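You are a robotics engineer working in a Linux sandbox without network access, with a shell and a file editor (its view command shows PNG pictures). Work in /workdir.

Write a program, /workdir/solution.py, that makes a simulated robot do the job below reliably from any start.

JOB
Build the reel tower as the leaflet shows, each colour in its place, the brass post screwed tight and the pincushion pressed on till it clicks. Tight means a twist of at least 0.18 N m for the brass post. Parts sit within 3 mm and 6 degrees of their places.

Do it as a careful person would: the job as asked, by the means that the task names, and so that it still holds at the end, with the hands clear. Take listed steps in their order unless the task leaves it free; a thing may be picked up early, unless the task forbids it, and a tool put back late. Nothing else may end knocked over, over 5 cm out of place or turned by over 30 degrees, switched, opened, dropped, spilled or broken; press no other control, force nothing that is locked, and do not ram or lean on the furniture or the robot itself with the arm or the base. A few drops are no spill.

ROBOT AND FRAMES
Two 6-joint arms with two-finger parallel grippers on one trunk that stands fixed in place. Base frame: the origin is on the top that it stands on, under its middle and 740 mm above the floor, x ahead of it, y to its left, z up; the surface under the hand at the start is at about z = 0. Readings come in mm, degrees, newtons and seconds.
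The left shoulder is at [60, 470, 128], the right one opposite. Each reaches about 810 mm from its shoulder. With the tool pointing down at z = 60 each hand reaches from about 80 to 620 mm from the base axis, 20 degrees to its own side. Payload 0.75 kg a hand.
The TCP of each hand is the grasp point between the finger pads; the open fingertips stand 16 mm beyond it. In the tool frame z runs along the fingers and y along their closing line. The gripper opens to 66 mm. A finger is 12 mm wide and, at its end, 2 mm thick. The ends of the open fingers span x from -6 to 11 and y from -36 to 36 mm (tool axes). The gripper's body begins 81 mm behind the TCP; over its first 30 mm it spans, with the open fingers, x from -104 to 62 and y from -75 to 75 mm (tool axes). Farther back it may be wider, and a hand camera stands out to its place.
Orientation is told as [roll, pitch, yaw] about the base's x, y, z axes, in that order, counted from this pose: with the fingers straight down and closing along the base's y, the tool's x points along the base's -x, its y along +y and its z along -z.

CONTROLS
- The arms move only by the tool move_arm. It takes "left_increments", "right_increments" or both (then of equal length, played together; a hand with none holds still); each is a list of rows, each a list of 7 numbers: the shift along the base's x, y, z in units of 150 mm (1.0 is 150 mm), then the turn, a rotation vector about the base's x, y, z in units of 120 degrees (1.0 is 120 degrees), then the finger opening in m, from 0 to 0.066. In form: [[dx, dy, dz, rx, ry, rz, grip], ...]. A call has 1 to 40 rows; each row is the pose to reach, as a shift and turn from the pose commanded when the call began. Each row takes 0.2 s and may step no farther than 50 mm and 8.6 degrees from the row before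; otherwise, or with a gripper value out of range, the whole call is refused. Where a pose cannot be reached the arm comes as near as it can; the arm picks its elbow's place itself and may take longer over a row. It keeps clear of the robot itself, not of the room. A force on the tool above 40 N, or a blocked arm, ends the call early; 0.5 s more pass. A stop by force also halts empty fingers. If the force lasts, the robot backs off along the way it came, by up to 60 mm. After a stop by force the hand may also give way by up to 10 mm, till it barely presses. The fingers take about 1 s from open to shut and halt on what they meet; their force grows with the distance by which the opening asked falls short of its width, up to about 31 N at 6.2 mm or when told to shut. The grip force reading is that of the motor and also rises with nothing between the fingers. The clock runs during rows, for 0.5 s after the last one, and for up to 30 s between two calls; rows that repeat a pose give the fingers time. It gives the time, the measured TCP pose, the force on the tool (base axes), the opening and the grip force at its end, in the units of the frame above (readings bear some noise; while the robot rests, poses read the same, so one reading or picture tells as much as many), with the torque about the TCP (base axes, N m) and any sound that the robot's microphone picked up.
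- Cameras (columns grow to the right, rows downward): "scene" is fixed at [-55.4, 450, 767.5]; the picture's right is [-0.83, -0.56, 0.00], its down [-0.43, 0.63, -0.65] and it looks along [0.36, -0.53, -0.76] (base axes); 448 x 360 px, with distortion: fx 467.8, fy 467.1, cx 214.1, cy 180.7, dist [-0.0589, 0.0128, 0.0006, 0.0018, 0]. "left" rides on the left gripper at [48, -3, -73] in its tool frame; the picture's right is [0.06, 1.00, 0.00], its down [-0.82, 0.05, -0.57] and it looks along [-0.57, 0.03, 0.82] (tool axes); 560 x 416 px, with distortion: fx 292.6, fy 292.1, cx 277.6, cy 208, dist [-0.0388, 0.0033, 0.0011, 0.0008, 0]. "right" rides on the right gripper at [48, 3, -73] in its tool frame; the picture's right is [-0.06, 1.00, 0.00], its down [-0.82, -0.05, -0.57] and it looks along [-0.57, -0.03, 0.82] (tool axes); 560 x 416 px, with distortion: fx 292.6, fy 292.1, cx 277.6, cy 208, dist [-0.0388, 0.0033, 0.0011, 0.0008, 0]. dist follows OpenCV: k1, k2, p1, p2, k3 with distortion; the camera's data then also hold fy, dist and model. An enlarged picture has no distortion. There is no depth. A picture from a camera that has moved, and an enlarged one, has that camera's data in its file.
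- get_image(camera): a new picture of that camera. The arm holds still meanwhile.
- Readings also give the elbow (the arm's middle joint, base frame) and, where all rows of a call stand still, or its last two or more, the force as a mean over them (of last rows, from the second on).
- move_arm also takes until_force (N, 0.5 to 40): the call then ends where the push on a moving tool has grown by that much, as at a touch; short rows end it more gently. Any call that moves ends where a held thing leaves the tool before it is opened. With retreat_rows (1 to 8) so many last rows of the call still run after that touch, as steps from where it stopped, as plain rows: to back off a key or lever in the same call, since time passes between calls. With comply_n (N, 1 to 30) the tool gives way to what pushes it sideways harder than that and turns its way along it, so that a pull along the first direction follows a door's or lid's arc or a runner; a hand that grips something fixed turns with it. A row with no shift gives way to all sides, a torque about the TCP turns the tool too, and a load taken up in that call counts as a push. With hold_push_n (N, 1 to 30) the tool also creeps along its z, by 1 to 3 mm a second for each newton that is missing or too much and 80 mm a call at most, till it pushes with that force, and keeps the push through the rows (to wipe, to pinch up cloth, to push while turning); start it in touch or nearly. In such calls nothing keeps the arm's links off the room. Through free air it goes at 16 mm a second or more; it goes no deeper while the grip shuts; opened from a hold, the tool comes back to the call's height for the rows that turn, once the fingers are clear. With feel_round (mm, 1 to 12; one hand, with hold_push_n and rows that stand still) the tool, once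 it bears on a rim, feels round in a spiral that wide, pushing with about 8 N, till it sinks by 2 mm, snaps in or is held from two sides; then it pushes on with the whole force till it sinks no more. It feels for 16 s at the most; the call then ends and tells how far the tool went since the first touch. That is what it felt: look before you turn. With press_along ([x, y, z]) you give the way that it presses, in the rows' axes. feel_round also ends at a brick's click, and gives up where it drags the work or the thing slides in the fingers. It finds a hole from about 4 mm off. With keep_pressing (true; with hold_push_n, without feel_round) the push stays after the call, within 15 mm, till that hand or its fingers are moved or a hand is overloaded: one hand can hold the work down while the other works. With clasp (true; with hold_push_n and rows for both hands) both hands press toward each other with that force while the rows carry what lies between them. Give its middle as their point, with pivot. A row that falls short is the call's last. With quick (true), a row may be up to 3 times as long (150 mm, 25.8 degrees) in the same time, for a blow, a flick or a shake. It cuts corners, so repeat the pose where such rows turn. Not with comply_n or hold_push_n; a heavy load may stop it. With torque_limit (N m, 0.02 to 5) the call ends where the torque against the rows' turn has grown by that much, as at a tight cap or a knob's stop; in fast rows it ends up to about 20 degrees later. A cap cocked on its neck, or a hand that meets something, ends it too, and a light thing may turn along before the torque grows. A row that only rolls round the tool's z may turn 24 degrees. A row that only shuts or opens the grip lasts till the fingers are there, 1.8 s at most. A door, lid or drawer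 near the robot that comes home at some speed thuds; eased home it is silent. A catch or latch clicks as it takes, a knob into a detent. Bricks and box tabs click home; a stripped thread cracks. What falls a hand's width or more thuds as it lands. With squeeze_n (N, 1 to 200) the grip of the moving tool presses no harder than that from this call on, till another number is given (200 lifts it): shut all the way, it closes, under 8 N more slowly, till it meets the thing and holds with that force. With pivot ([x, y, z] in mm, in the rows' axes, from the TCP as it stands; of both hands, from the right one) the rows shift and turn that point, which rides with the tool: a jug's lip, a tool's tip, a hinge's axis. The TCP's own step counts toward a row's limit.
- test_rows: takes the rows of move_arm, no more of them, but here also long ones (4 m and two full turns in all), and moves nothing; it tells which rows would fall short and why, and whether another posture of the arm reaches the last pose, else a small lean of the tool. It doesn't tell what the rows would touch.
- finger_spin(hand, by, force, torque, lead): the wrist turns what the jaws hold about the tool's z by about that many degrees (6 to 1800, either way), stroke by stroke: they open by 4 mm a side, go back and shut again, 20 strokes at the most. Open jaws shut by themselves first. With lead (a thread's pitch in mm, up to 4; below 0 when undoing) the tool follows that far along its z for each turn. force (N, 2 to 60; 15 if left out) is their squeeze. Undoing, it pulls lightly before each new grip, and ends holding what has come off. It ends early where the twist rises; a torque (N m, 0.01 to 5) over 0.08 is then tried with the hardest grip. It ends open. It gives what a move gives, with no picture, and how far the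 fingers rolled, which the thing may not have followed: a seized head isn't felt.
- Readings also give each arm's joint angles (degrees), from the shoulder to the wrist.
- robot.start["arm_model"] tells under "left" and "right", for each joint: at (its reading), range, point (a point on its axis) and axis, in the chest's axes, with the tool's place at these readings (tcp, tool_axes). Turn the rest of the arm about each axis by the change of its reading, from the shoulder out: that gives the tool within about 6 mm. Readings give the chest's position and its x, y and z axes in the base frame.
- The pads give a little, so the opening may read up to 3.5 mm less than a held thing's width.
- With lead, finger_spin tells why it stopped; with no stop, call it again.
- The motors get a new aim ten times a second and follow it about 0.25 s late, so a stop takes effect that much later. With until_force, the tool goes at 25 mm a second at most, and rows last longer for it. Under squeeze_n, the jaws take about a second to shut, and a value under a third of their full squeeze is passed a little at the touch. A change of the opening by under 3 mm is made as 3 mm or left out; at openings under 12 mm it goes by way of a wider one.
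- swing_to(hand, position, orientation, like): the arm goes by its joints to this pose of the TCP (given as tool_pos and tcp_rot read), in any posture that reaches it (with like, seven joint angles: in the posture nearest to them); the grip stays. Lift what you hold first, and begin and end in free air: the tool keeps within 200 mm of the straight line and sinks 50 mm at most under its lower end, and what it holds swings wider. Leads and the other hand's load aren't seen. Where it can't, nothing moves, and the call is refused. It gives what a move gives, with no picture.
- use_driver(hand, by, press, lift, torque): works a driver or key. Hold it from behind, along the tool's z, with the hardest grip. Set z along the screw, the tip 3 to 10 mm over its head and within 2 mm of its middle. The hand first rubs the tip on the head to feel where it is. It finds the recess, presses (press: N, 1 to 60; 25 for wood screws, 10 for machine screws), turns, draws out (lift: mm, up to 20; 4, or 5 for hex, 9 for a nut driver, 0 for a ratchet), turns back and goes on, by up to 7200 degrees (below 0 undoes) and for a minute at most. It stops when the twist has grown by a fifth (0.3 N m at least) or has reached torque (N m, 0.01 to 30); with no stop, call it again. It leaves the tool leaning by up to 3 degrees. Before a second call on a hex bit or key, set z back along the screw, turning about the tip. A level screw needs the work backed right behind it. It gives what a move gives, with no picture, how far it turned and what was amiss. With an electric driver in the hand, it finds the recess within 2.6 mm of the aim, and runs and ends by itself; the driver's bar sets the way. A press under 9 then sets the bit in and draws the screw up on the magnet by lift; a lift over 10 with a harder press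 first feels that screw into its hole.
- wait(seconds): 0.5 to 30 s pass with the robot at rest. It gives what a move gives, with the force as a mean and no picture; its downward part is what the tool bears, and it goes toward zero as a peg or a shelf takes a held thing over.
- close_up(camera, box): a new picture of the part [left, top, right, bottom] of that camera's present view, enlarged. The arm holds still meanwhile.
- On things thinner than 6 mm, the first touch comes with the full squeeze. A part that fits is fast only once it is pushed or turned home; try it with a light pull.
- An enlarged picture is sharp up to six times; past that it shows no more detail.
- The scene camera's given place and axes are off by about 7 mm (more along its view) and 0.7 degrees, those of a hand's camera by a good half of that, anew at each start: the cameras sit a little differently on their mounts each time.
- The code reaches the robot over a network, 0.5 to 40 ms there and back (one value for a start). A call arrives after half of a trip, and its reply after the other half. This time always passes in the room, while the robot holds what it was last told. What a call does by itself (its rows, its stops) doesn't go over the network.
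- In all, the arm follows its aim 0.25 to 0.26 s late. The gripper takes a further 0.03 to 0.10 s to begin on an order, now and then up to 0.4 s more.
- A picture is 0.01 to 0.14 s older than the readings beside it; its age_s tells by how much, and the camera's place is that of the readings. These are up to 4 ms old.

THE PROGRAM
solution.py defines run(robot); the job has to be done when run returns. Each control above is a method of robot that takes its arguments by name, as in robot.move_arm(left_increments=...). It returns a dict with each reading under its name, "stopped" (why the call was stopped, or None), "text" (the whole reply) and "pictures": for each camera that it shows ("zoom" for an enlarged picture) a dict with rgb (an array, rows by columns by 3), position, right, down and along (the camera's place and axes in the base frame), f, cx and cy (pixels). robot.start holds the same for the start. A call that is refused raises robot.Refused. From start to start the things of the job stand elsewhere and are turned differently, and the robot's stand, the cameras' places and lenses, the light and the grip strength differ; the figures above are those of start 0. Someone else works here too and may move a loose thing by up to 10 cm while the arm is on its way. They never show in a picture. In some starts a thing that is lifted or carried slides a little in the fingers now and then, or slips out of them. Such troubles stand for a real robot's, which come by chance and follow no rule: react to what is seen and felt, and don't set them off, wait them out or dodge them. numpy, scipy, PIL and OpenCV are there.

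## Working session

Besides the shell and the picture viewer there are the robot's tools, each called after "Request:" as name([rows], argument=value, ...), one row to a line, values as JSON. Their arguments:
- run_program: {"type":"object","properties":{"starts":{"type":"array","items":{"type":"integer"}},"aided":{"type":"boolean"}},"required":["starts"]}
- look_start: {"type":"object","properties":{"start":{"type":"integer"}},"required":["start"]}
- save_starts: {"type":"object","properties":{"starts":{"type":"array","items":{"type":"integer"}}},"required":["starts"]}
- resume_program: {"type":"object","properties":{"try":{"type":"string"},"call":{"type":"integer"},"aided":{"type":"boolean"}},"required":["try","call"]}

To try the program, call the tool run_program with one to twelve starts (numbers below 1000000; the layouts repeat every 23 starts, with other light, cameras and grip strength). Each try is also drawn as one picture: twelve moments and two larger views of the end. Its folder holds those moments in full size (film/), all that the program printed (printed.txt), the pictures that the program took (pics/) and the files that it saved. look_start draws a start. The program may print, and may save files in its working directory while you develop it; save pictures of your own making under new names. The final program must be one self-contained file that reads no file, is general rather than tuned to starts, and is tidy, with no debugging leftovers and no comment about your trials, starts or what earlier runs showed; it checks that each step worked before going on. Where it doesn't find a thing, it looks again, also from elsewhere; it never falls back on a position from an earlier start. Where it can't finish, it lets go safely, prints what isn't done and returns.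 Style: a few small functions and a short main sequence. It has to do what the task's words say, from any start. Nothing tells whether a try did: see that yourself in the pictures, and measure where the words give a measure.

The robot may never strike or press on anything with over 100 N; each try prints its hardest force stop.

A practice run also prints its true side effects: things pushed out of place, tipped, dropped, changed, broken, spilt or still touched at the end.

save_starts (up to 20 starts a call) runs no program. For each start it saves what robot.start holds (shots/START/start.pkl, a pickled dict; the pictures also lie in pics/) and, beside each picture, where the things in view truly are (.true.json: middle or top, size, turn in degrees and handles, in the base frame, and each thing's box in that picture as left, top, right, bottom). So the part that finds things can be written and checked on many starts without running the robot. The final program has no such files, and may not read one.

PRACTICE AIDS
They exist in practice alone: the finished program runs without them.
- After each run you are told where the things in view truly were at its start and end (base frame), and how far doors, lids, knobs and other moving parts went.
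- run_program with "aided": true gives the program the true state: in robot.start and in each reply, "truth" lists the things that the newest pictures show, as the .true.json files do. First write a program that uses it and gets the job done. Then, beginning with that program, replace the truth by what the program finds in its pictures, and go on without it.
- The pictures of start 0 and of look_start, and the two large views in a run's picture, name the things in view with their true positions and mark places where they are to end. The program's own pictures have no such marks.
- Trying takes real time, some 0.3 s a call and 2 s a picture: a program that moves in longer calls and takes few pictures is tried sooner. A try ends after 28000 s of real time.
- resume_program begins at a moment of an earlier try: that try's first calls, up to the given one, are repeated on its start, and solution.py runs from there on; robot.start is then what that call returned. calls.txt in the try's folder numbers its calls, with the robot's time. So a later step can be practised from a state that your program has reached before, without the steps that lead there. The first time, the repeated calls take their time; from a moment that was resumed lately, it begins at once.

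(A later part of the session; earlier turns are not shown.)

```bash
cd /workdir && ls && wc -l src/*.py dev/*.py
```

```text
__pycache__
bak
build.sh
dev
m.py
montage.py
pics
runs
shots
solution.py
src
start0
    96 src/a_geometry.py
   300 src/b_shapes.py
   134 src/c_camera.py
   151 src/c_search.py
   277 src/d_arm.py
   236 src/e_bench.py
   216 src/f_looking.py
   219 src/g_handling.py
   174 src/h_main.py
    17 dev/a1.py
    35 dev/a2.py
    37 dev/a3.py
    23 dev/a4.py
    20 dev/a5.py
    19 dev/a6.py
    67 dev/common.py
    34 dev/exp1.py
    44 dev/exp2.py
    50 dev/exp3.py
    37 dev/exp4.py
    23 dev/exp5.py
    19 dev/exp6.py
     9 dev/exp7.py
    10 dev/exp8.py
    36 dev/fit0.py
    13 dev/g1.py
     7 dev/g2.py
     8 dev/g3.py
     8 dev/g4.py
    43 dev/geo.py
    34 dev/kin.py
    43 dev/off.py
    63 dev/pfit.py
    11 dev/plan0.py
    22 dev/rec.py
     4 dev/sub.py
    17 dev/t1.py
    26 dev/t2.py
    26 dev/t3.py
    22 dev/t4.py
    19 dev/t5.py
    20 dev/t6.py
    19 dev/t7.py
    48 dev/util.py
  2736 total
```

```bash
cd /workdir && ls runs/021_start13 && tail -30 runs/021_start13/dev.txt; tail -20 runs/021_start13/printed.txt; tail -5 runs/021_start13/calls.txt
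```

```text
calls.txt
dev.txt
film
film.png
pics
printed.txt
solution.py
v001.jpg
v002.jpg
v003.jpg
v004.jpg
v005.jpg
v006.jpg
v007.jpg
v008.jpg
v009.jpg
v010.jpg
v011.jpg
v012.jpg
v013.jpg
v014.jpg
v015.jpg
v016.jpg
v017.jpg
v018.jpg
v019.jpg
   v1 foot 1.0 [ 300.69 -123.89   36.27] [-0.89  0.16  0.19  0.16  0.16]
   v2 foot 1.0 [ 300.69 -123.89   36.27] [-0.89  0.16  0.19  0.16  0.16]
   v3 foot 1.0 [ 300.69 -123.89   36.27] [ 0.16  0.19  0.16  0.16 -0.88]
   v4 foot 1.0 [ 300.69 -123.89   36.27] [-0.89  0.16  0.19  0.16  0.16]
   v5 foot 1.0 [ 299.57 -126.16   35.31] [ 0.15  0.19  0.16  0.05 -0.59]
   v6 foot 1.0 [ 299.78 -118.72   33.7 ] [-0.65  0.16  0.19  0.16  0.15]
   v7 foot 0.99 [ 297.14 -116.07   32.37] [-0.94  0.16  0.21  0.16  0.16]
   v8 foot 1.0 [ 298.97 -121.4    35.51] [-0.9   0.16  0.19  0.15  0.16]
   v9 foot 1.0 [ 299.57 -119.42   35.33] [-0.85  0.15  0.2   0.16  0.16]
   v10 foot 1.0 [ 298.3  -120.02   34.31] [-0.85  0.16  0.19  0.16  0.16]
   v11 foot 0.99 [ 298.93 -118.82   35.55] [-0.43  0.15  0.18  0.1   0.03]
   v12 foot 1.0 [ 298.97 -119.82   35.94] [-0.28  0.13  0.19  0.14  0.1 ]
   v13 foot 0.97 [305.56 -96.13  27.02] [-0.87  0.18  0.19  0.17  0.17]
   v14 foot 0.99 [ 302.63 -120.25   35.25] [-0.91  0.17  0.18  0.17  0.17]
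   v15 foot 1.0 [ 301.11 -121.88   34.18] [-0.87  0.17  0.21  0.17  0.17]
   v16 foot 0.99 [ 299.15 -122.74   34.79] [-0.95  0.16  0.19  0.17  0.18]
   v17 foot 1.0 [ 299.49 -122.4    34.68] [-0.99  0.16  0.2   0.16  0.18]
   v18 foot 0.99 [ 301.31 -127.15   40.73] [-0.84  0.16  0.19  0.15  0.17]
   v19 foot 0.98 [ 302.5  -123.     35.39] [-0.91  0.16  0.19  0.17  0.18]
   found peg rack 0.71 [288. 122.  14.] [-0.01  0.01  1.  ]
71 123.2 s move_arm
72 125.5 s move_arm
73 125.5 s get_image
74 128.3 s move_arm
75 128.3 s get_image
```

```bash
cd /workdir && cat src/a_geometry.py src/b_shapes.py
```

```text
"""Builds the reel tower of the leaflet with two soft arms and their hand cameras.

Lengths are in mm and angles in degrees. A pose is a 4 x 4 matrix in the base frame.
"""
import contextlib
import dataclasses
import functools
import itertools

import cv2
import numpy as np
from scipy.ndimage import gaussian_filter1d
from scipy.optimize import least_squares
from scipy.spatial import ConvexHull, KDTree
from scipy.spatial.transform import Rotation

X, Y, Z = np.eye(3)
TOOL_DOWN = np.diag([-1., 1, -1])


class Trouble(Exception):
    """A step did not work out."""


# ------------------------------------------------------------------ geometry

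def turn(vector):
    """Rotation matrix of a rotation vector."""
    return Rotation.from_rotvec(np.array(vector, float), degrees=True).as_matrix()


def turn_vector(matrix):
    return Rotation.from_matrix(matrix).as_rotvec(degrees=True)


def pose(place=(0, 0, 0), rotation=np.eye(3)):
    matrix = np.eye(4)
    matrix[:3, :3], matrix[:3, 3] = rotation, place
    return matrix


def moved(frame, points):
    return np.asarray(points) @ frame[:3, :3].T + frame[:3, 3]


def nudged(frame, change):
    """The pose shifted by change[:3] and turned about its own origin by change[3:]."""
    return pose(frame[:3, 3] + change[:3], turn(change[3:]) @ frame[:3, :3])


def shifted(frame, shift):
    return pose(frame[:3, 3] + shift, frame[:3, :3])


def difference(start, end):
    """The change that nudges one pose into another."""
    return np.r_[end[:3, 3] - start[:3, 3], turn_vector(end[:3, :3] @ start[:3, :3].T)]


def unit(vectors):
    return vectors / (np.linalg.norm(vectors, axis=-1, keepdims=True) + 1e-12)


def heading(angles):
    """Level unit vectors at these angles from x."""
    angles = np.radians(angles)
    return np.stack([np.cos(angles), np.sin(angles), 0 * angles], -1)


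def bearing(vector):
    return np.degrees(np.arctan2(vector[1], vector[0]))


def angle_between(first, second):
    return np.degrees(np.arccos(np.clip(unit(first) @ unit(second), -1, 1)))


def axes(along, across):
    """Rotation whose z is `along` and whose y is as near as can be to `across`."""
    along = unit(np.asarray(along, float))
    first = unit(np.cross(across, along))
    return np.column_stack([first, np.cross(along, first), along])


def spun(frame, angle):
    return frame @ pose(rotation=turn(angle * Z))


def turned_like(frame, model, symmetry):
    """A pose, turned about its axis as far toward a model's turn as the symmetry allows."""
    upright = Rotation.align_vectors([frame[:3, 2]], [model[:3, 2]])[0].as_matrix()
    angle = bearing(upright @ model[:3, 0] @ frame[:3, :3])
    return spun(frame, angle if symmetry < 120 else symmetry * round(angle / symmetry))


inverse, length = np.linalg.inv, np.linalg.norm


# ------------------------------------------------------------------ shapes

def ring(radius, height, centre=(0, 0), count=24):
    return radius * heading(np.arange(count) * 360 / count) + [*centre, height]


def flat(corners, height):
    return np.c_[corners, np.full(len(corners), height)]


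def box_corners(*spans):
    return np.array(list(itertools.product(*spans)), float)


class Shape:
    """Convex pieces for hiding and bumping, and the lines that a camera sees on them."""

    def __init__(self):
        self.planes, self.pieces, self.cones = [], [], []
        self.corners, self.points, self.tangents, self.creases, self.skin, self.normals = np.zeros((6, 0, 3))

    def solid(self, corners, spacing=4.):
        hull = ConvexHull(corners)
        self.planes.append(np.unique(hull.equations.round(5), axis=0))
        self.pieces.append(corners[hull.vertices])
        self.corners = np.vstack(self.pieces)
        if spacing:
            triangles, random = corners[hull.simplices], np.random.default_rng(0)
            areas = length(np.cross(triangles[:, 1] - triangles[:, 0], triangles[:, 2] - triangles[:, 0]), axis=1)
            chosen = random.choice(len(areas), int(hull.area / spacing ** 2) + 1, p=areas / areas.sum())
            self.skin = np.r_[self.skin, np.einsum("ij,ijk->ik", random.dirichlet([1, 1, 1], len(chosen)), triangles[chosen])]
            self.normals = np.r_[self.normals, hull.equations[chosen, :3]]
        return self

    def turned(self, *profile, outlined=True):
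        """A convex turned piece from its (radius, height) profile."""
        self.cones += list(zip(profile, profile[1:])) if outlined else []
        return self.solid(np.vstack([ring(radius, height) for radius, height in profile]))

    def prism(self, corners, low, high, spacing=4.):
        return self.solid(np.r_[flat(corners, low), flat(corners, high)], spacing)

    def line(self, points, tangents):
        self.points, self.tangents = np.r_[self.points, points], np.r_[self.tangents, unit(tangents)]
        return self

    def circle(self, radius, height, centre=(0, 0)):
        points = ring(radius, height, centre, int(np.clip(3 * radius, 20, 120)))
        return self.line(points, np.cross(Z, points - [*centre, height]))

    def crease(self, radius, height):
        """A soft round edge, which shows only where it is part of the outline."""
        self.creases = np.r_[self.creases, ring(radius, height)]
        return self

    def edges(self, corners, closed=True, spacing=2.):
        for start, end in list(zip(corners, np.roll(corners, -1, 0)))[:None if closed else -1]:
            count = int(length(end - start) / spacing)
            steps = (np.arange(count)[:, None] + 1) / (count + 1)
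            self.line(start + steps * (end - start), np.tile(end - start, (count, 1)))
        return self

    def lines_from(self, eye):
        """Points and tangents of the lines, with the outlines of turned pieces as this eye sees them."""
        creases = self.creases[self.distance(self.creases + 2 * unit(self.creases - eye)) > -.1] if self.planes else self.creases
        points, tangents = [self.points, creases], [self.tangents, unit(np.cross(Z, creases))]
        for (low_radius, low), (high_radius, high) in self.cones:
            cosine = (low_radius + (high_radius - low_radius) * (eye[2] - low) / (high - low)) / (length(eye[:2]) + 1e-6)
            if abs(cosine) < .97:
                count = int(abs(high - low) / 1.6) + 1
                steps = (np.arange(count)[:, None] + .5) / count
                for side in heading(bearing(eye) + np.degrees(np.arccos(cosine)) * np.array([1, -1])):
                    start, end = low_radius * side + low * Z, high_radius * side + high * Z
                    points.append(start + steps * (end - start))
                    tangents.append(np.tile(unit(end - start), (count, 1)))
        return np.vstack(points), np.vstack(tangents)

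    def distance(self, points):
        """About how far the points lie outside."""
        return np.min([(points @ planes[:, :3].T + planes[:, 3]).max(-1) for planes in self.planes], 0)

    def hides(self, eye, points):
        """Which of the points lie behind or inside, as seen from the eye."""
        hidden = np.zeros(len(points), bool)
        if not self.planes:
            return hidden
        middle, rays = self.corners.mean(0), points - eye
        nearest = eye + rays * (rays @ (middle - eye) / (rays ** 2).sum(1)).clip(0, 1)[:, None]
        near = length(nearest - middle, axis=1) < length(self.corners - middle, axis=1).max()
        points = points[near]
        for planes in self.planes if near.any() else []:
            height = points @ planes[:, :3].T + planes[:, 3] + .12
            slope = (eye - points) @ planes[:, :3].T + 1e-9
            crossing = -height / slope
            enters, leaves = np.where(slope < 0, crossing, 0).max(1), np.where(slope > 0, crossing, 1).min(1)
            hidden[near] |= np.maximum(enters, 0) < np.minimum(leaves, 1)
        return hidden


def fingers(opening, margin=0.):
    """The two fingers in the tool's frame, grown by a margin."""
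    shape = Shape()
    sections = [(16, -1.5, 10.5, 0, 2.5), (-22, -19, 18, 1.5, 19), (-48, -30, 30, 3, 28), (-62, -31, 31, 4, 29)]
    for side in (1, -1):
        shape.solid(np.vstack([box_corners((back - margin, front + margin),
                                           (side * (opening / 2 + inner - margin), side * (opening / 2 + outer + margin)),
                                           [height + margin]) for height, back, front, inner, outer in sections]), 0)
    return shape


def triangle(side, corner):
    """Corners of a triangle with cut corners, one of them on x; its sides and cuts lie that far from the middle."""
    half = (side - corner / 2) / np.sin(np.radians(60))
    return np.array([(corner * heading(angle) + sign * half * heading(angle + 90))[:2]
                     for angle in (0, 120, 240) for sign in (-1, 1)])


SOCKET, TENON = triangle(6.2, 10), triangle(5.8, 9.4)
FOOT_HOLES, TIER_HOLES = 66.3 * heading(np.arange(5) * 72.), 37 * heading(np.arange(3) * 120.)
MAT, MAT_TOP, FOOT_HEIGHT = np.array([[-125, -390], [205, 390]]), 9., 26.
RACK_HOLES = box_corners((-27.5, 27.5), (-72, -24, 24, 72), [0])


def foot_shape():
    """The round foot; its origin is the middle of its top, and its diamond lies toward -x."""
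    shape = Shape().turned((85.05, -FOOT_HEIGHT), (85.05, 0), outlined=False).circle(85.05, 0).edges(flat(SOCKET, 0))
    for hole in FOOT_HOLES:
        shape.circle(4.2, 0, hole[:2])
    return shape.edges(flat([(-61.65, 0), (-69.25, 12.7), (-76.85, 0), (-69.25, -12.7)], 0))


def slab_shape(half_x, half_y, height, hole_radius, holes):
    """The rack for the pegs, or the small block beside it."""
    corners = np.array([(1, 1), (-1, 1), (-1, -1), (1, -1)]) * [half_x, half_y]
    shape = Shape().prism(corners, 0, height).edges(flat(corners, height)).edges(flat(corners, 0))
    for hole in holes:
        shape.circle(hole_radius, height, hole[:2])
    return shape


def mat_shape():
    """The edges of the mat, about the foot that is fixed on it."""
    shape = Shape()
    for inset, height in (0, -FOOT_HEIGHT - MAT_TOP), (0, -FOOT_HEIGHT), (4, -FOOT_HEIGHT):
        low, high = MAT + [[inset], [-inset]]
        shape.edges(flat([low, (high[0], low[1]), high, (low[0], high[1])], height))
    return shape


def peg_shape():
    return Shape().turned((3, 0), (4, 1.7), (4, 60.3), (3, 62)).circle(3, 0).circle(3, 62).crease(4, 1.7).crease(4, 60.3)


def reel_shape():
    shape = Shape().turned((13, 0), (13, 3)).turned((12.2, 3), (12.2, 41)).turned((13, 41), (13, 44))
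    for radius, height in [(13, .4), (11.85, 0), (5.4, 0), (12.25, 3)]:
        shape.circle(radius, height).circle(radius, 44 - height)
    return shape


def column_shape():
    shape = Shape().turned((15, 13), (15, 21), (12.5, 25)).turned((12.5, 25), (12.5, 76))
    shape.turned((12.5, 76), (15, 80), (15, 88)).turned((2.95, 101.5), (2.95, 113.8), (2, 115))
    for radius, height in [(15, 13), (15, 21), (12.5, 25), (15, 80), (15, 88), (2, 115)]:
        shape.circle(radius, height)
    for low, high in (0, 13), (88, 101.5):
        shape.prism(TENON, low, high).edges(flat(TENON, low + .2)).edges(flat(TENON, high - .2))
        for corner in TENON:
            shape.edges(np.array([[*corner, low], [*corner, high]]), closed=False)
    return shape


def tier_shape():
    shape = Shape().turned((20, 0), (20, 14), outlined=False).edges(flat(SOCKET, 14))
    for hole in TIER_HOLES:
        arc = hole + 15 * heading(bearing(hole) + np.linspace(-90, 90, 19))
        roots = arc[[0, -1]] - .64 * hole
        shape.prism(np.r_[arc, roots][:, :2], 0, 14).circle(4.2, 14, hole[:2])
        for level in (0 * Z, 14 * Z):
            shape.line(arc + level, np.cross(Z, arc - hole))
            for side in (0, -1):
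                shape.edges(np.array([roots[side], arc[side]]) + level, closed=False)
    return shape


def post_shape():
    shape = Shape().turned((11, 0), (11, 16), (7, 20)).turned((7, 20), (7, 30)).turned((7, 30), (11, 34))
    shape.turned((13, 34), (13, 52)).turned((4, 52), (4, 59), (3, 60))
    for radius, height in [(3.8, 0), (11, 0), (11, 16), (13, 34), (13, 52), (3, 60)]:
        shape.circle(radius, height)
    return shape


def cushion_shape():
    dome = [(19.9 * np.cos(angle) ** .8, 17 + 14 * np.sin(angle)) for angle in np.radians(np.arange(-10, 81, 6))]
    return Shape().turned((20, 0), (20, 12.5)).circle(20, 0).circle(20, 12.5).turned(*dome)


@functools.cache
def hand_shape(opening):
    """Fingers, rail, both camera housings and wrist."""
    shape = fingers(opening)
    for spans in [((-35, 35), (-77, 77), (-125, -74)), ((-112, -30), (-26, 26), (-140, -85)),
                  ((30, 64), (-12, 12), (-98, -72)), ((-38, 38), (-38, 38), (-240, -125))]:
        shape.solid(box_corners(*spans), 0)
    return shape


def tilted(place, azimuth=0, tilt=0):
    """A tool pose that points down and leans toward an azimuth; at a positive tilt the camera is underneath."""
    return pose(place, turn(azimuth * Z) @ turn(-tilt * Y) @ TOOL_DOWN)


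@dataclasses.dataclass(eq=False)
class Kind:
    """What parts of one make have in common."""
    shape: Shape
    grips: list = ()          # tool poses in the part's frame
    lying_grips: list = ()    # more of them, for a part on its side
    step: int = 15            # a grip may go round the part's axis by multiples of this
    symmetry: int = 15        # the part is the same after a turn of this much
    reversible: bool = False  # both ends are alike
    flat: bool = False        # it does not lie on its side, and things may lie on it
    weight: float = .1        # N

    def middle(self):
        return (self.shape.corners[:, 2].min() + self.shape.corners[:, 2].max()) / 2 * Z

    def width(self, grip):
        """How wide the part is between the pads."""
        points = moved(inverse(grip), self.shape.skin)
        return 2 * abs(points[(abs(points[:, 0] - 4.5) < 8) & (abs(points[:, 2] - 8) < 9), 1]).max(initial=0)

    def flip(self):
        """Turns the part end for end."""
        return pose(2 * self.middle, turn(180 * X))

    def radius(self):
        return length(self.shape.corners - self.middle, axis=1).max()


def grips_at(place, azimuth=0, pad=(3, 0, 9), tilts=(0, 12, 24, 34, 44, 54, -24, -36, -46, -56)):
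    """Tool poses that put this point of the pads at a place."""
    return [tilted(place, azimuth, tilt) @ inverse(pose(pad)) for tilt in tilts]


def cross_grips(heights, depth, tilts=(90, 72, 108, -90, -72, -108)):
    """Grips across a part at these heights, in which the fingertips reach only so far past its axis."""
    grips = [grip for height in heights for grip in grips_at(height * Z, tilts=tilts)]
    ways = [np.sign(grip[0, 2]) * X for grip in grips]
    return [shifted(grip, way * (depth - (moved(grip, [(-1.5, 0, 16), (10.5, 0, 16)]) @ way).max())) for grip, way in zip(grips, ways)]


FOOT = Kind(foot_shape(), symmetry=72, flat=True)
MAT_EDGES = mat_shape()
RACK = Kind(slab_shape(42, 86.5, 12.5, 4.6, RACK_HOLES), symmetry=180, flat=True)
BLOCK = Kind(slab_shape(20.5, 20.5, 14, 10.5, [0 * X]), symmetry=90, flat=True)
PEG = Kind(peg_shape(), grips_at(44 * Z), cross_grips([44], 4.5, (54, 64, -56, -66)) + cross_grips([14, 31], 4.5),
           reversible=True, weight=0)
REEL = Kind(reel_shape(), grips_at(27 * Z), cross_grips([12, 22], 8) + [pose(22 * Z, axes(-X, Z)) @ pose([-4.5, 0, -14])],
            reversible=True)
COLUMN = Kind(column_shape(), grips_at(83 * Z), cross_grips([17, 35, 55, 83], 8), symmetry=120, weight=.3)
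TIER = Kind(tier_shape(), grips_at((31, 0, 7.5), 180, (4, 0, 11.5)) + grips_at((31, 0, 7.5), 0, (4, 0, 11.5)),
            step=120, symmetry=120, flat=True)
POST = Kind(post_shape(), grips_at(42 * Z), cross_grips([40, 10], 7), weight=1.6)
CUSHION = Kind(cushion_shape(), grips_at(8 * Z, 0, (3, 0, 11)))


@dataclasses.dataclass(eq=False)
class Part:
    name: str
    kind: Kind
    colour: str
    frame: np.ndarray = None  # None while it is not known
    last: np.ndarray = None   # where it was before that
    loose: bool = True

    def forget(self):
        if self.frame is not None:
            self.last, self.frame = self.middle, None

    @property
    def middle(self):
        return moved(self.frame, self.kind.middle)

    @property
    def lying(self):
        return bool(abs(self.frame[2, 2]) < .7)

    @property
    def corners(self):
        return moved(self.frame, self.kind.shape.corners)

    def distance(self, points):
        return self.kind.shape.distance(moved(inverse(self.frame), points))
```

```bash
cd /workdir && cat src/c_camera.py src/c_search.py
```

```text
# ------------------------------------------------------------------ pictures

class View:
    """A picture with the calibrated pose of its camera."""

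    def __init__(self, picture, frame, occluders=(), grey=None):
        self.rgb, self.grey = picture["rgb"].astype(np.float32), grey
        self.frame, self.eye, self.occluders = frame, frame[:3, 3], list(occluders)
        self.focal = np.array([picture["f"], picture.get("fy", picture["f"])])
        self.middle = np.array([picture["cx"], picture["cy"]])
        self.distortion = np.array(picture.get("dist", np.zeros(5)), float)
        self.size = np.array(self.rgb.shape[1::-1])

    def move(self, correction):
        self.frame = correction @ self.frame
        self.eye, self.occluders = self.frame[:3, 3], [(shape, correction @ frame) for shape, frame in self.occluders]

    def project(self, points):
        local = (points - self.eye) @ self.frame[:3, :3]
        a, b = (local[..., k] / np.maximum(local[..., 2], 1) for k in (0, 1))
        a, b = np.clip(a, -2, 2), np.clip(b, -2, 2)
        k1, k2, p1, p2, _ = self.distortion
        square = a * a + b * b
        gain = 1 + k1 * square + k2 * square ** 2
        return self.middle + self.focal * np.stack([a * gain + 2 * p1 * a * b + p2 * (square + 2 * a * a),
                                                    b * gain + 2 * p2 * a * b + p1 * (square + 2 * b * b)], -1)

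    def hit(self, pixels, height):
        """Where the rays through these pixels come down to a height."""
        flat_ = (pixels - self.middle) / self.focal
        flat_ = flat_ * (1 - self.distortion[0] * (flat_ ** 2).sum(-1, keepdims=True))
        rays = flat_ @ self.frame[:3, :2].T + self.frame[:3, 2]
        return self.eye + rays * (height - self.eye[2]) / np.minimum(rays[..., 2:], -.05)

    def shows(self, pixels, margin=2):
        return ((pixels > margin) & (pixels < self.size - 1 - margin)).all(-1)

    def colours(self, pixels):
        grid = pixels.reshape(-1, pixels.shape[-2], 2).astype(np.float32)
        found = cv2.remap(self.rgb, grid, None, cv2.INTER_CUBIC, borderMode=cv2.BORDER_REPLICATE)
        return found.reshape(pixels.shape[:-1] + (3,))

    def scale(self, point):
        """Pixels to the millimetre at a point."""
        return self.focal[0] / max((point - self.eye) @ self.frame[:3, 2], 1)

    def hidden(self, points, others=()):
        hidden = np.zeros(len(points), bool)
        for shape, frame in [*self.occluders, *others]:
            back = inverse(frame)
            hidden |= shape.hides(moved(back, self.eye), moved(back, points))
        return hidden


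class EdgeScan:
    """The edges that a picture shows across the lines of a shape, within `reach` mm of where they should be."""

    STEPS = 30

    def __init__(self, view, shape, frame, reach, others=()):
        points, tangents = shape.lines_from(moved(inverse(frame), view.eye))
        points, tangents = moved(frame, points), tangents @ frame[:3, :3].T
        seen = view.shows(view.project(points)) & ~view.hidden(points, [(shape, frame), *others])
        self.points, tangents = points[seen], tangents[seen]
        self.pixels = view.project(self.points)
        along = unit(view.project(self.points + .1 * tangents) - self.pixels)
        self.across = along[:, ::-1] * [1, -1]
        self.scale = view.scale(frame[:3, 3])
        self.step = max(reach * self.scale / self.STEPS, .4)
        self.slopes = np.stack([((view.project(moved(nudged(pose(frame[:3, 3]), change), self.points - frame[:3, 3]))
                                  - self.pixels) * self.across).sum(1) / (.01 * self.step) for change in .01 * np.eye(6)], 1)
        self.strength, self.place = self.find_edges(view, along) if seen.any() else np.zeros((2, 0, 2 * self.STEPS + 1))

    def find_edges(self, view, along):
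        """For each point and step across its line: how sure an edge is there, and exactly where."""
        steps = np.arange(-self.STEPS, self.STEPS + 1)
        grid = self.pixels[:, None] + self.across[:, None] * (steps * self.step)[:, None]
        spread = np.clip(.35 * self.scale, .7, 4)
        profile = np.mean([view.colours(grid + along[:, None] * spread * k) for k in (-1, -.5, 0, .5, 1)], 0)
        blur = max(.8 / self.step, .8)
        change = gaussian_filter1d(profile, blur, axis=1, order=1) * blur
        slope, contrast = length(change, axis=2), length(change / (profile.clip(0) + 25), axis=2)
        before, after = np.roll(slope, 1, 1), np.roll(slope, -1, 1)
        peak = (slope > before) & (slope >= after) & view.shows(grid, 1) & (abs(steps) < self.STEPS)
        sure = contrast ** 2 / (contrast ** 2 + .035 ** 2) * (.6 + .4 * contrast / (contrast + .1))
        return peak * sure, steps + (before - after) / np.minimum(2 * (before - 2 * slope + after), -1e-6)


def freedom(frame, pivot, spread):
    """The ways in which a pose may be off: by so much along and about the axes of a pivot."""
    directions, lever = pivot[:3, :3].T, frame[:3, 3] - pivot[:3, 3]
    return np.r_[np.c_[directions, np.zeros((3, 3))], np.c_[np.cross(np.radians(directions), lever), directions]].T * spread


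def fit(shape, frame, views, spread, reaches=(6, 2.5, 1), others=()):
    """The pose at which the shape's lines lie on the pictures' edges, and the share of them that do.

    `spread` holds the likely error of `frame`: six numbers, or a matrix whose columns are the ways it may be off.
    """
    ways = np.diag(spread) if np.ndim(spread) == 1 else np.asarray(spread)
    start, amounts, random = frame, np.zeros(ways.shape[1]), np.random.default_rng(0)
    for reach in reaches:
        scans = [EdgeScan(view, shape, frame, reach, others) for view in views]
        strength, place, slopes = (np.vstack([getattr(scan, name) for scan in scans]) for name in ("strength", "place", "slopes"))
        if len(strength) < 10:
            return frame, 0.
        amounts = best_amounts(strength, place, slopes @ ways, amounts, random)
        frame = nudged(start, ways @ amounts)
    scans = [EdgeScan(view, shape, frame, 1, others) for view in views]
    near = [(scan.strength * (abs(scan.place) * scan.step < max(.25 * scan.scale, .8))).max(1) for scan in scans]
    return frame, float(np.mean(np.concatenate(near) > .25)) if sum(map(len, near)) else 0.


def best_amounts(strength, place, slopes, amounts, random):
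    """Searches the scans for the change that puts most points on edges, first at random and then by least squares."""
    steps, rows = EdgeScan.STEPS, np.arange(len(strength))
    identity, change = np.eye(len(amounts)), np.zeros(len(amounts))
    normal = slopes.T @ slopes / len(slopes)
    for width in (5, 3.5, 2.5, 1.7):
        offsets = np.arange(-steps, steps + 1)
        near = (strength[:, :, None] * np.exp(-.5 * ((offsets[:, None] - offsets) / width) ** 2)).max(1)
        scatter = np.linalg.cholesky(inverse(identity + normal / (width ** 2 / 2) ** 2))
        tries = change + random.normal(size=(1200, len(change))) @ scatter.T * random.uniform(0, 1.2, (1200, 1))
        index = (tries @ slopes.T).round().astype(int).clip(-steps, steps) + steps
        scores = near[rows, index].sum(1) - .01 * len(rows) * ((amounts + tries) ** 2).sum(1)
        change = tries[scores.argmax()]
    for width in (2.5, 2, 1.5, 1.5, 1.5):
        weights = strength * np.exp(-.5 * ((place - (slopes @ change)[:, None]) / width) ** 2)
        chosen = weights.argmax(1)
        weights = weights[rows, chosen, None] * slopes / (4 * width ** 2)
        change = np.linalg.solve(weights.T @ slopes + identity, weights.T @ place[rows, chosen] - amounts)
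    return amounts + change


# ------------------------------------------------------------------ searching

# Logarithms of red over green, blue over green and brightness, each against the grey of the mat
TINTS = {"wood": (.18, -.34, .38), "walnut": (.29, -.27, -.2), "brass": (.21, -.75, .06), "velvet": (.7, .01, -.13),
         "red": (.8, -.07, -.1), "orange": (.51, -.65, .14), "yellow": (.16, -.76, .26), "green": (-.17, -.42, -.04),
         "blue": (-.16, .28, -.08), "purple": (.27, .37, 0), "pink": (.46, .11, .32), "white": (.03, -.07, .48)}


def grey_of(views):
    """The colour in which a camera shows the mat: that of the bluest among the middling pixels."""
    colours = np.vstack([view.rgb[:view.size[1] // 2:4, ::4].reshape(-1, 3) for view in views])
    colours = colours[(colours.mean(1) > 45) & (colours.mean(1) < 190)]
    blueness = colours[:, 2] / colours[:, 0]
    return np.median(colours[blueness >= np.percentile(blueness, 70)], 0)


def tint_of(colours, grey):
    logs = np.log(colours.clip(0) / grey + .08)
    return np.stack([logs[..., 0] - logs[..., 1], logs[..., 2] - logs[..., 1], np.log(np.exp(logs).mean(-1))], -1)


def likeness(tints, colour):
    """How like a colour these tints are; its strength varies more than its hue."""
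    red, blue, _ = tint = TINTS[colour]
    gaps = (tints - np.float32(tint)) @ np.float32(turn(bearing(tint) * Z) / [.08 + .17 * np.hypot(red, blue), .08, .4])
    return np.exp(-.5 * (gaps ** 2).sum(-1))


def facing_points(view, shape, frame):
    """Points on those faces of a shape that are turned toward the camera."""
    eye = moved(inverse(frame), view.eye)
    every = len(shape.skin) // 250 + 1
    skin, normals = shape.skin[::every], shape.normals[::every]
    facing = (unit(eye - skin) * normals).sum(1) > .4
    return moved(frame, skin[facing & (shape.distance(skin + .5 * normals) > 0)])


@functools.cache
def resting_poses(kind, uneven):
    """The poses in which such a part can rest at z = 0, with its middle over the origin; it may lean at a step."""
    step = np.degrees(6 / kind.radius)
    turns = [turn(angle * Z) for angle in (np.arange(0, kind.symmetry, step) if kind.flat else [0])]
    if not kind.flat:
        turns += [turn(angle * Z) @ turn(tilt * Y) for angle in np.arange(0, 180 if kind.reversible else 360, step)
                  for tilt in ([90, 73, 107] if uneven and kind.radius < 40 else [90])]
    return [pose(-(rotation @ kind.middle) * [1, 1, 0] - (kind.shape.corners @ rotation[2]).min() * Z, rotation)
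            for rotation in turns]


class Search:
    """Looks through one picture for parts, by the edges and colours that the known parts do not explain."""

    BINS, BORDER = 8, 64

    def __init__(self, view, known):
        self.view, smooth = view, cv2.GaussianBlur(view.rgb, (0, 0), .9)
        self.tints, self.likenesses = tint_of(smooth, view.grey).astype(np.float32), {}
        across, down = (cv2.Sobel(smooth, -1, *way, scale=1 / 8) / (smooth + 25) for way in ((1, 0), (0, 1)))
        squares = (across ** 2).sum(2), (down ** 2).sum(2)
        angle = .5 * np.arctan2(2 * (across * down).sum(2), squares[0] - squares[1])
        self.open, self.explained = np.ones(angle.shape, np.float32), np.zeros((self.BINS, *angle.shape), np.uint8)
        for shape, frame in view.occluders:
            self.cover(shape, frame)
        strength = sum(squares) / (sum(squares) + .03 ** 2) * cv2.erode(self.open, np.ones((5, 5)))
        for part in known:
            self.explain(part.kind.shape, part.frame)
            if part.kind is FOOT:
                self.explain(MAT_EDGES, part.frame)
            elif not part.kind.flat:
                self.cover(part.kind.shape, part.frame)
        # For each direction of an edge: how well each pixel bears one out
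        self.edges = np.array([strength * np.cos(angle - np.float32(k * np.pi / self.BINS)) ** 6
                               * (1 - .7 * cv2.dilate(self.explained[k], np.ones((7, 7)))).astype(np.float32) for k in range(self.BINS)])
        spread = np.array([cv2.dilate(edges, np.ones((3, 3))) for edges in self.edges])
        self.answers = np.pad(spread - .4 * np.roll(spread, self.BINS // 2, 0), [(0, 0)] + 2 * [(self.BORDER, self.BORDER)])

    def cover(self, shape, frame):
        for corners in shape.pieces:
            points = moved(frame, corners)
            if ((points - self.view.eye) @ self.view.frame[:3, 2]).max() > 5:
                cv2.fillConvexPoly(self.open, cv2.convexHull(self.view.project(points).round().astype(np.int32)), 0)

    def lines(self, shape, frame, most):
        """Pixels on the visible lines of a shape, and the directions of the edges there."""
        eye = moved(inverse(frame), self.view.eye)
        points, tangents = (rows[::len(rows) // most + 1] for rows in shape.lines_from(eye))
        seen = ~shape.hides(eye, points)
        pixels = self.view.project(moved(frame, points[seen]))
        along = self.view.project(moved(frame, points[seen] + tangents[seen])) - pixels
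        return pixels, (np.arctan2(along[:, 0], -along[:, 1]) * self.BINS / np.pi).round().astype(int) % self.BINS

    def explain(self, shape, frame):
        pixels, bins = self.lines(shape, frame, 9999)
        shown = self.view.shows(pixels)
        columns, rows = pixels[shown].round().astype(int).T
        self.explained[(bins[shown] + [[-1], [0], [1]]) % self.BINS, rows, columns] = 1

    def colours(self, colour):
        if colour not in self.likenesses:
            self.likenesses[colour] = np.pad(likeness(self.tints, colour) * self.open, self.BORDER)
        return self.likenesses[colour]

    def seeds(self, part, region):
        """Promise and pixel of the spots that have the part's colour and some edges, and are seen from above."""
        size = part.kind.radius * self.view.scale(self.view.hit(self.view.middle * [1, .5], 20)) / 4
        colours, edges = (cv2.resize(image, None, fx=.25, fy=.25, interpolation=cv2.INTER_AREA) for image in
                          (self.colours(part.colour)[self.BORDER:-self.BORDER, self.BORDER:-self.BORDER], self.edges.max(0) ** 3))
        heat = cv2.GaussianBlur(colours, (0, 0), size / 4) * cv2.GaussianBlur(edges * cv2.dilate(colours, None), (0, 0), size / 2.5)
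        pixels = np.indices(heat.shape)[::-1].reshape(2, -1).T * 4 + 1.5
        places = self.view.hit(pixels, 20)
        heat = heat.ravel() * np.interp(unit(self.view.eye - places)[:, 2], [.45, .7], [0, 1])
        heat *= region(places) | region(self.view.hit(pixels, MAT_TOP + part.kind.middle[2]))
        while heat.max() > .002:
            seed = pixels[heat.argmax()]
            yield heat.max(), seed
            heat[length(pixels - seed, axis=1) < 3.4 * size] = 0

    def slide(self, part, frame):
        """Slides a part's picture about; gives the best score and the pose that goes with it."""
        view, shape = self.view, part.kind.shape
        (pixels, bins), middle = self.lines(shape, frame, 260), moved(frame, part.kind.middle)
        reach = int(min((.6 * part.kind.radius + 3) * view.scale(middle), self.BORDER - 2))
        steps = np.arange(-reach, reach + 1, 2)

        def means(maps, spots):
            spots = spots.round().astype(int).clip(reach - self.BORDER, view.size + self.BORDER - reach - 1) + self.BORDER
            return sum(image[row - reach:row + reach + 1:2, column - reach:column + reach + 1:2]
                       for image, (column, row) in zip(maps, spots)) / max(len(spots), 1)

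        inside = view.project(facing_points(view, shape, frame))
        scores = means([self.answers[k] for k in bins], pixels) * (.25 + means(itertools.repeat(self.colours(part.colour)), inside))
        shift = steps[list(np.unravel_index(scores.argmax(), scores.shape))[::-1]]
        return scores.max(), shifted(frame, view.hit(view.project(middle) + shift, middle[2]) - middle)

    def guesses(self, part, seed, level):
        """Scores and rough poses of a part about a pixel; `level` gives the height that it would rest on."""
        place = self.view.hit(seed, 20 + part.kind.middle[2] / 2)
        floor, around = level(place), {level(point) for point in place + ring(part.kind.radius, 0, count=6)}
        frames = [shifted(rest, [*self.view.hit(seed, floor + moved(rest, part.kind.middle)[2])[:2], floor])
                  for rest in resting_poses(part.kind, len(around) > 1)]
        return sorted((self.slide(part, frame) for frame in frames), key=lambda guess: -guess[0])[:2]


def best_guesses(part, searches, region, level, count):
    """Score, rough pose and picture of the best guesses at a part, from so many of the likeliest spots."""
    seeds = [(*seed, search) for search in searches for seed in itertools.islice(search.seeds(part, region), count)]
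    guesses = [(*guess, search.view) for _, seed, search in sorted(seeds, key=lambda seed: -seed[0])[:count]
               for guess in search.guesses(part, seed, level)]
    return sorted(guesses, key=lambda guess: -guess[0])[:count // 3 + 3]
```

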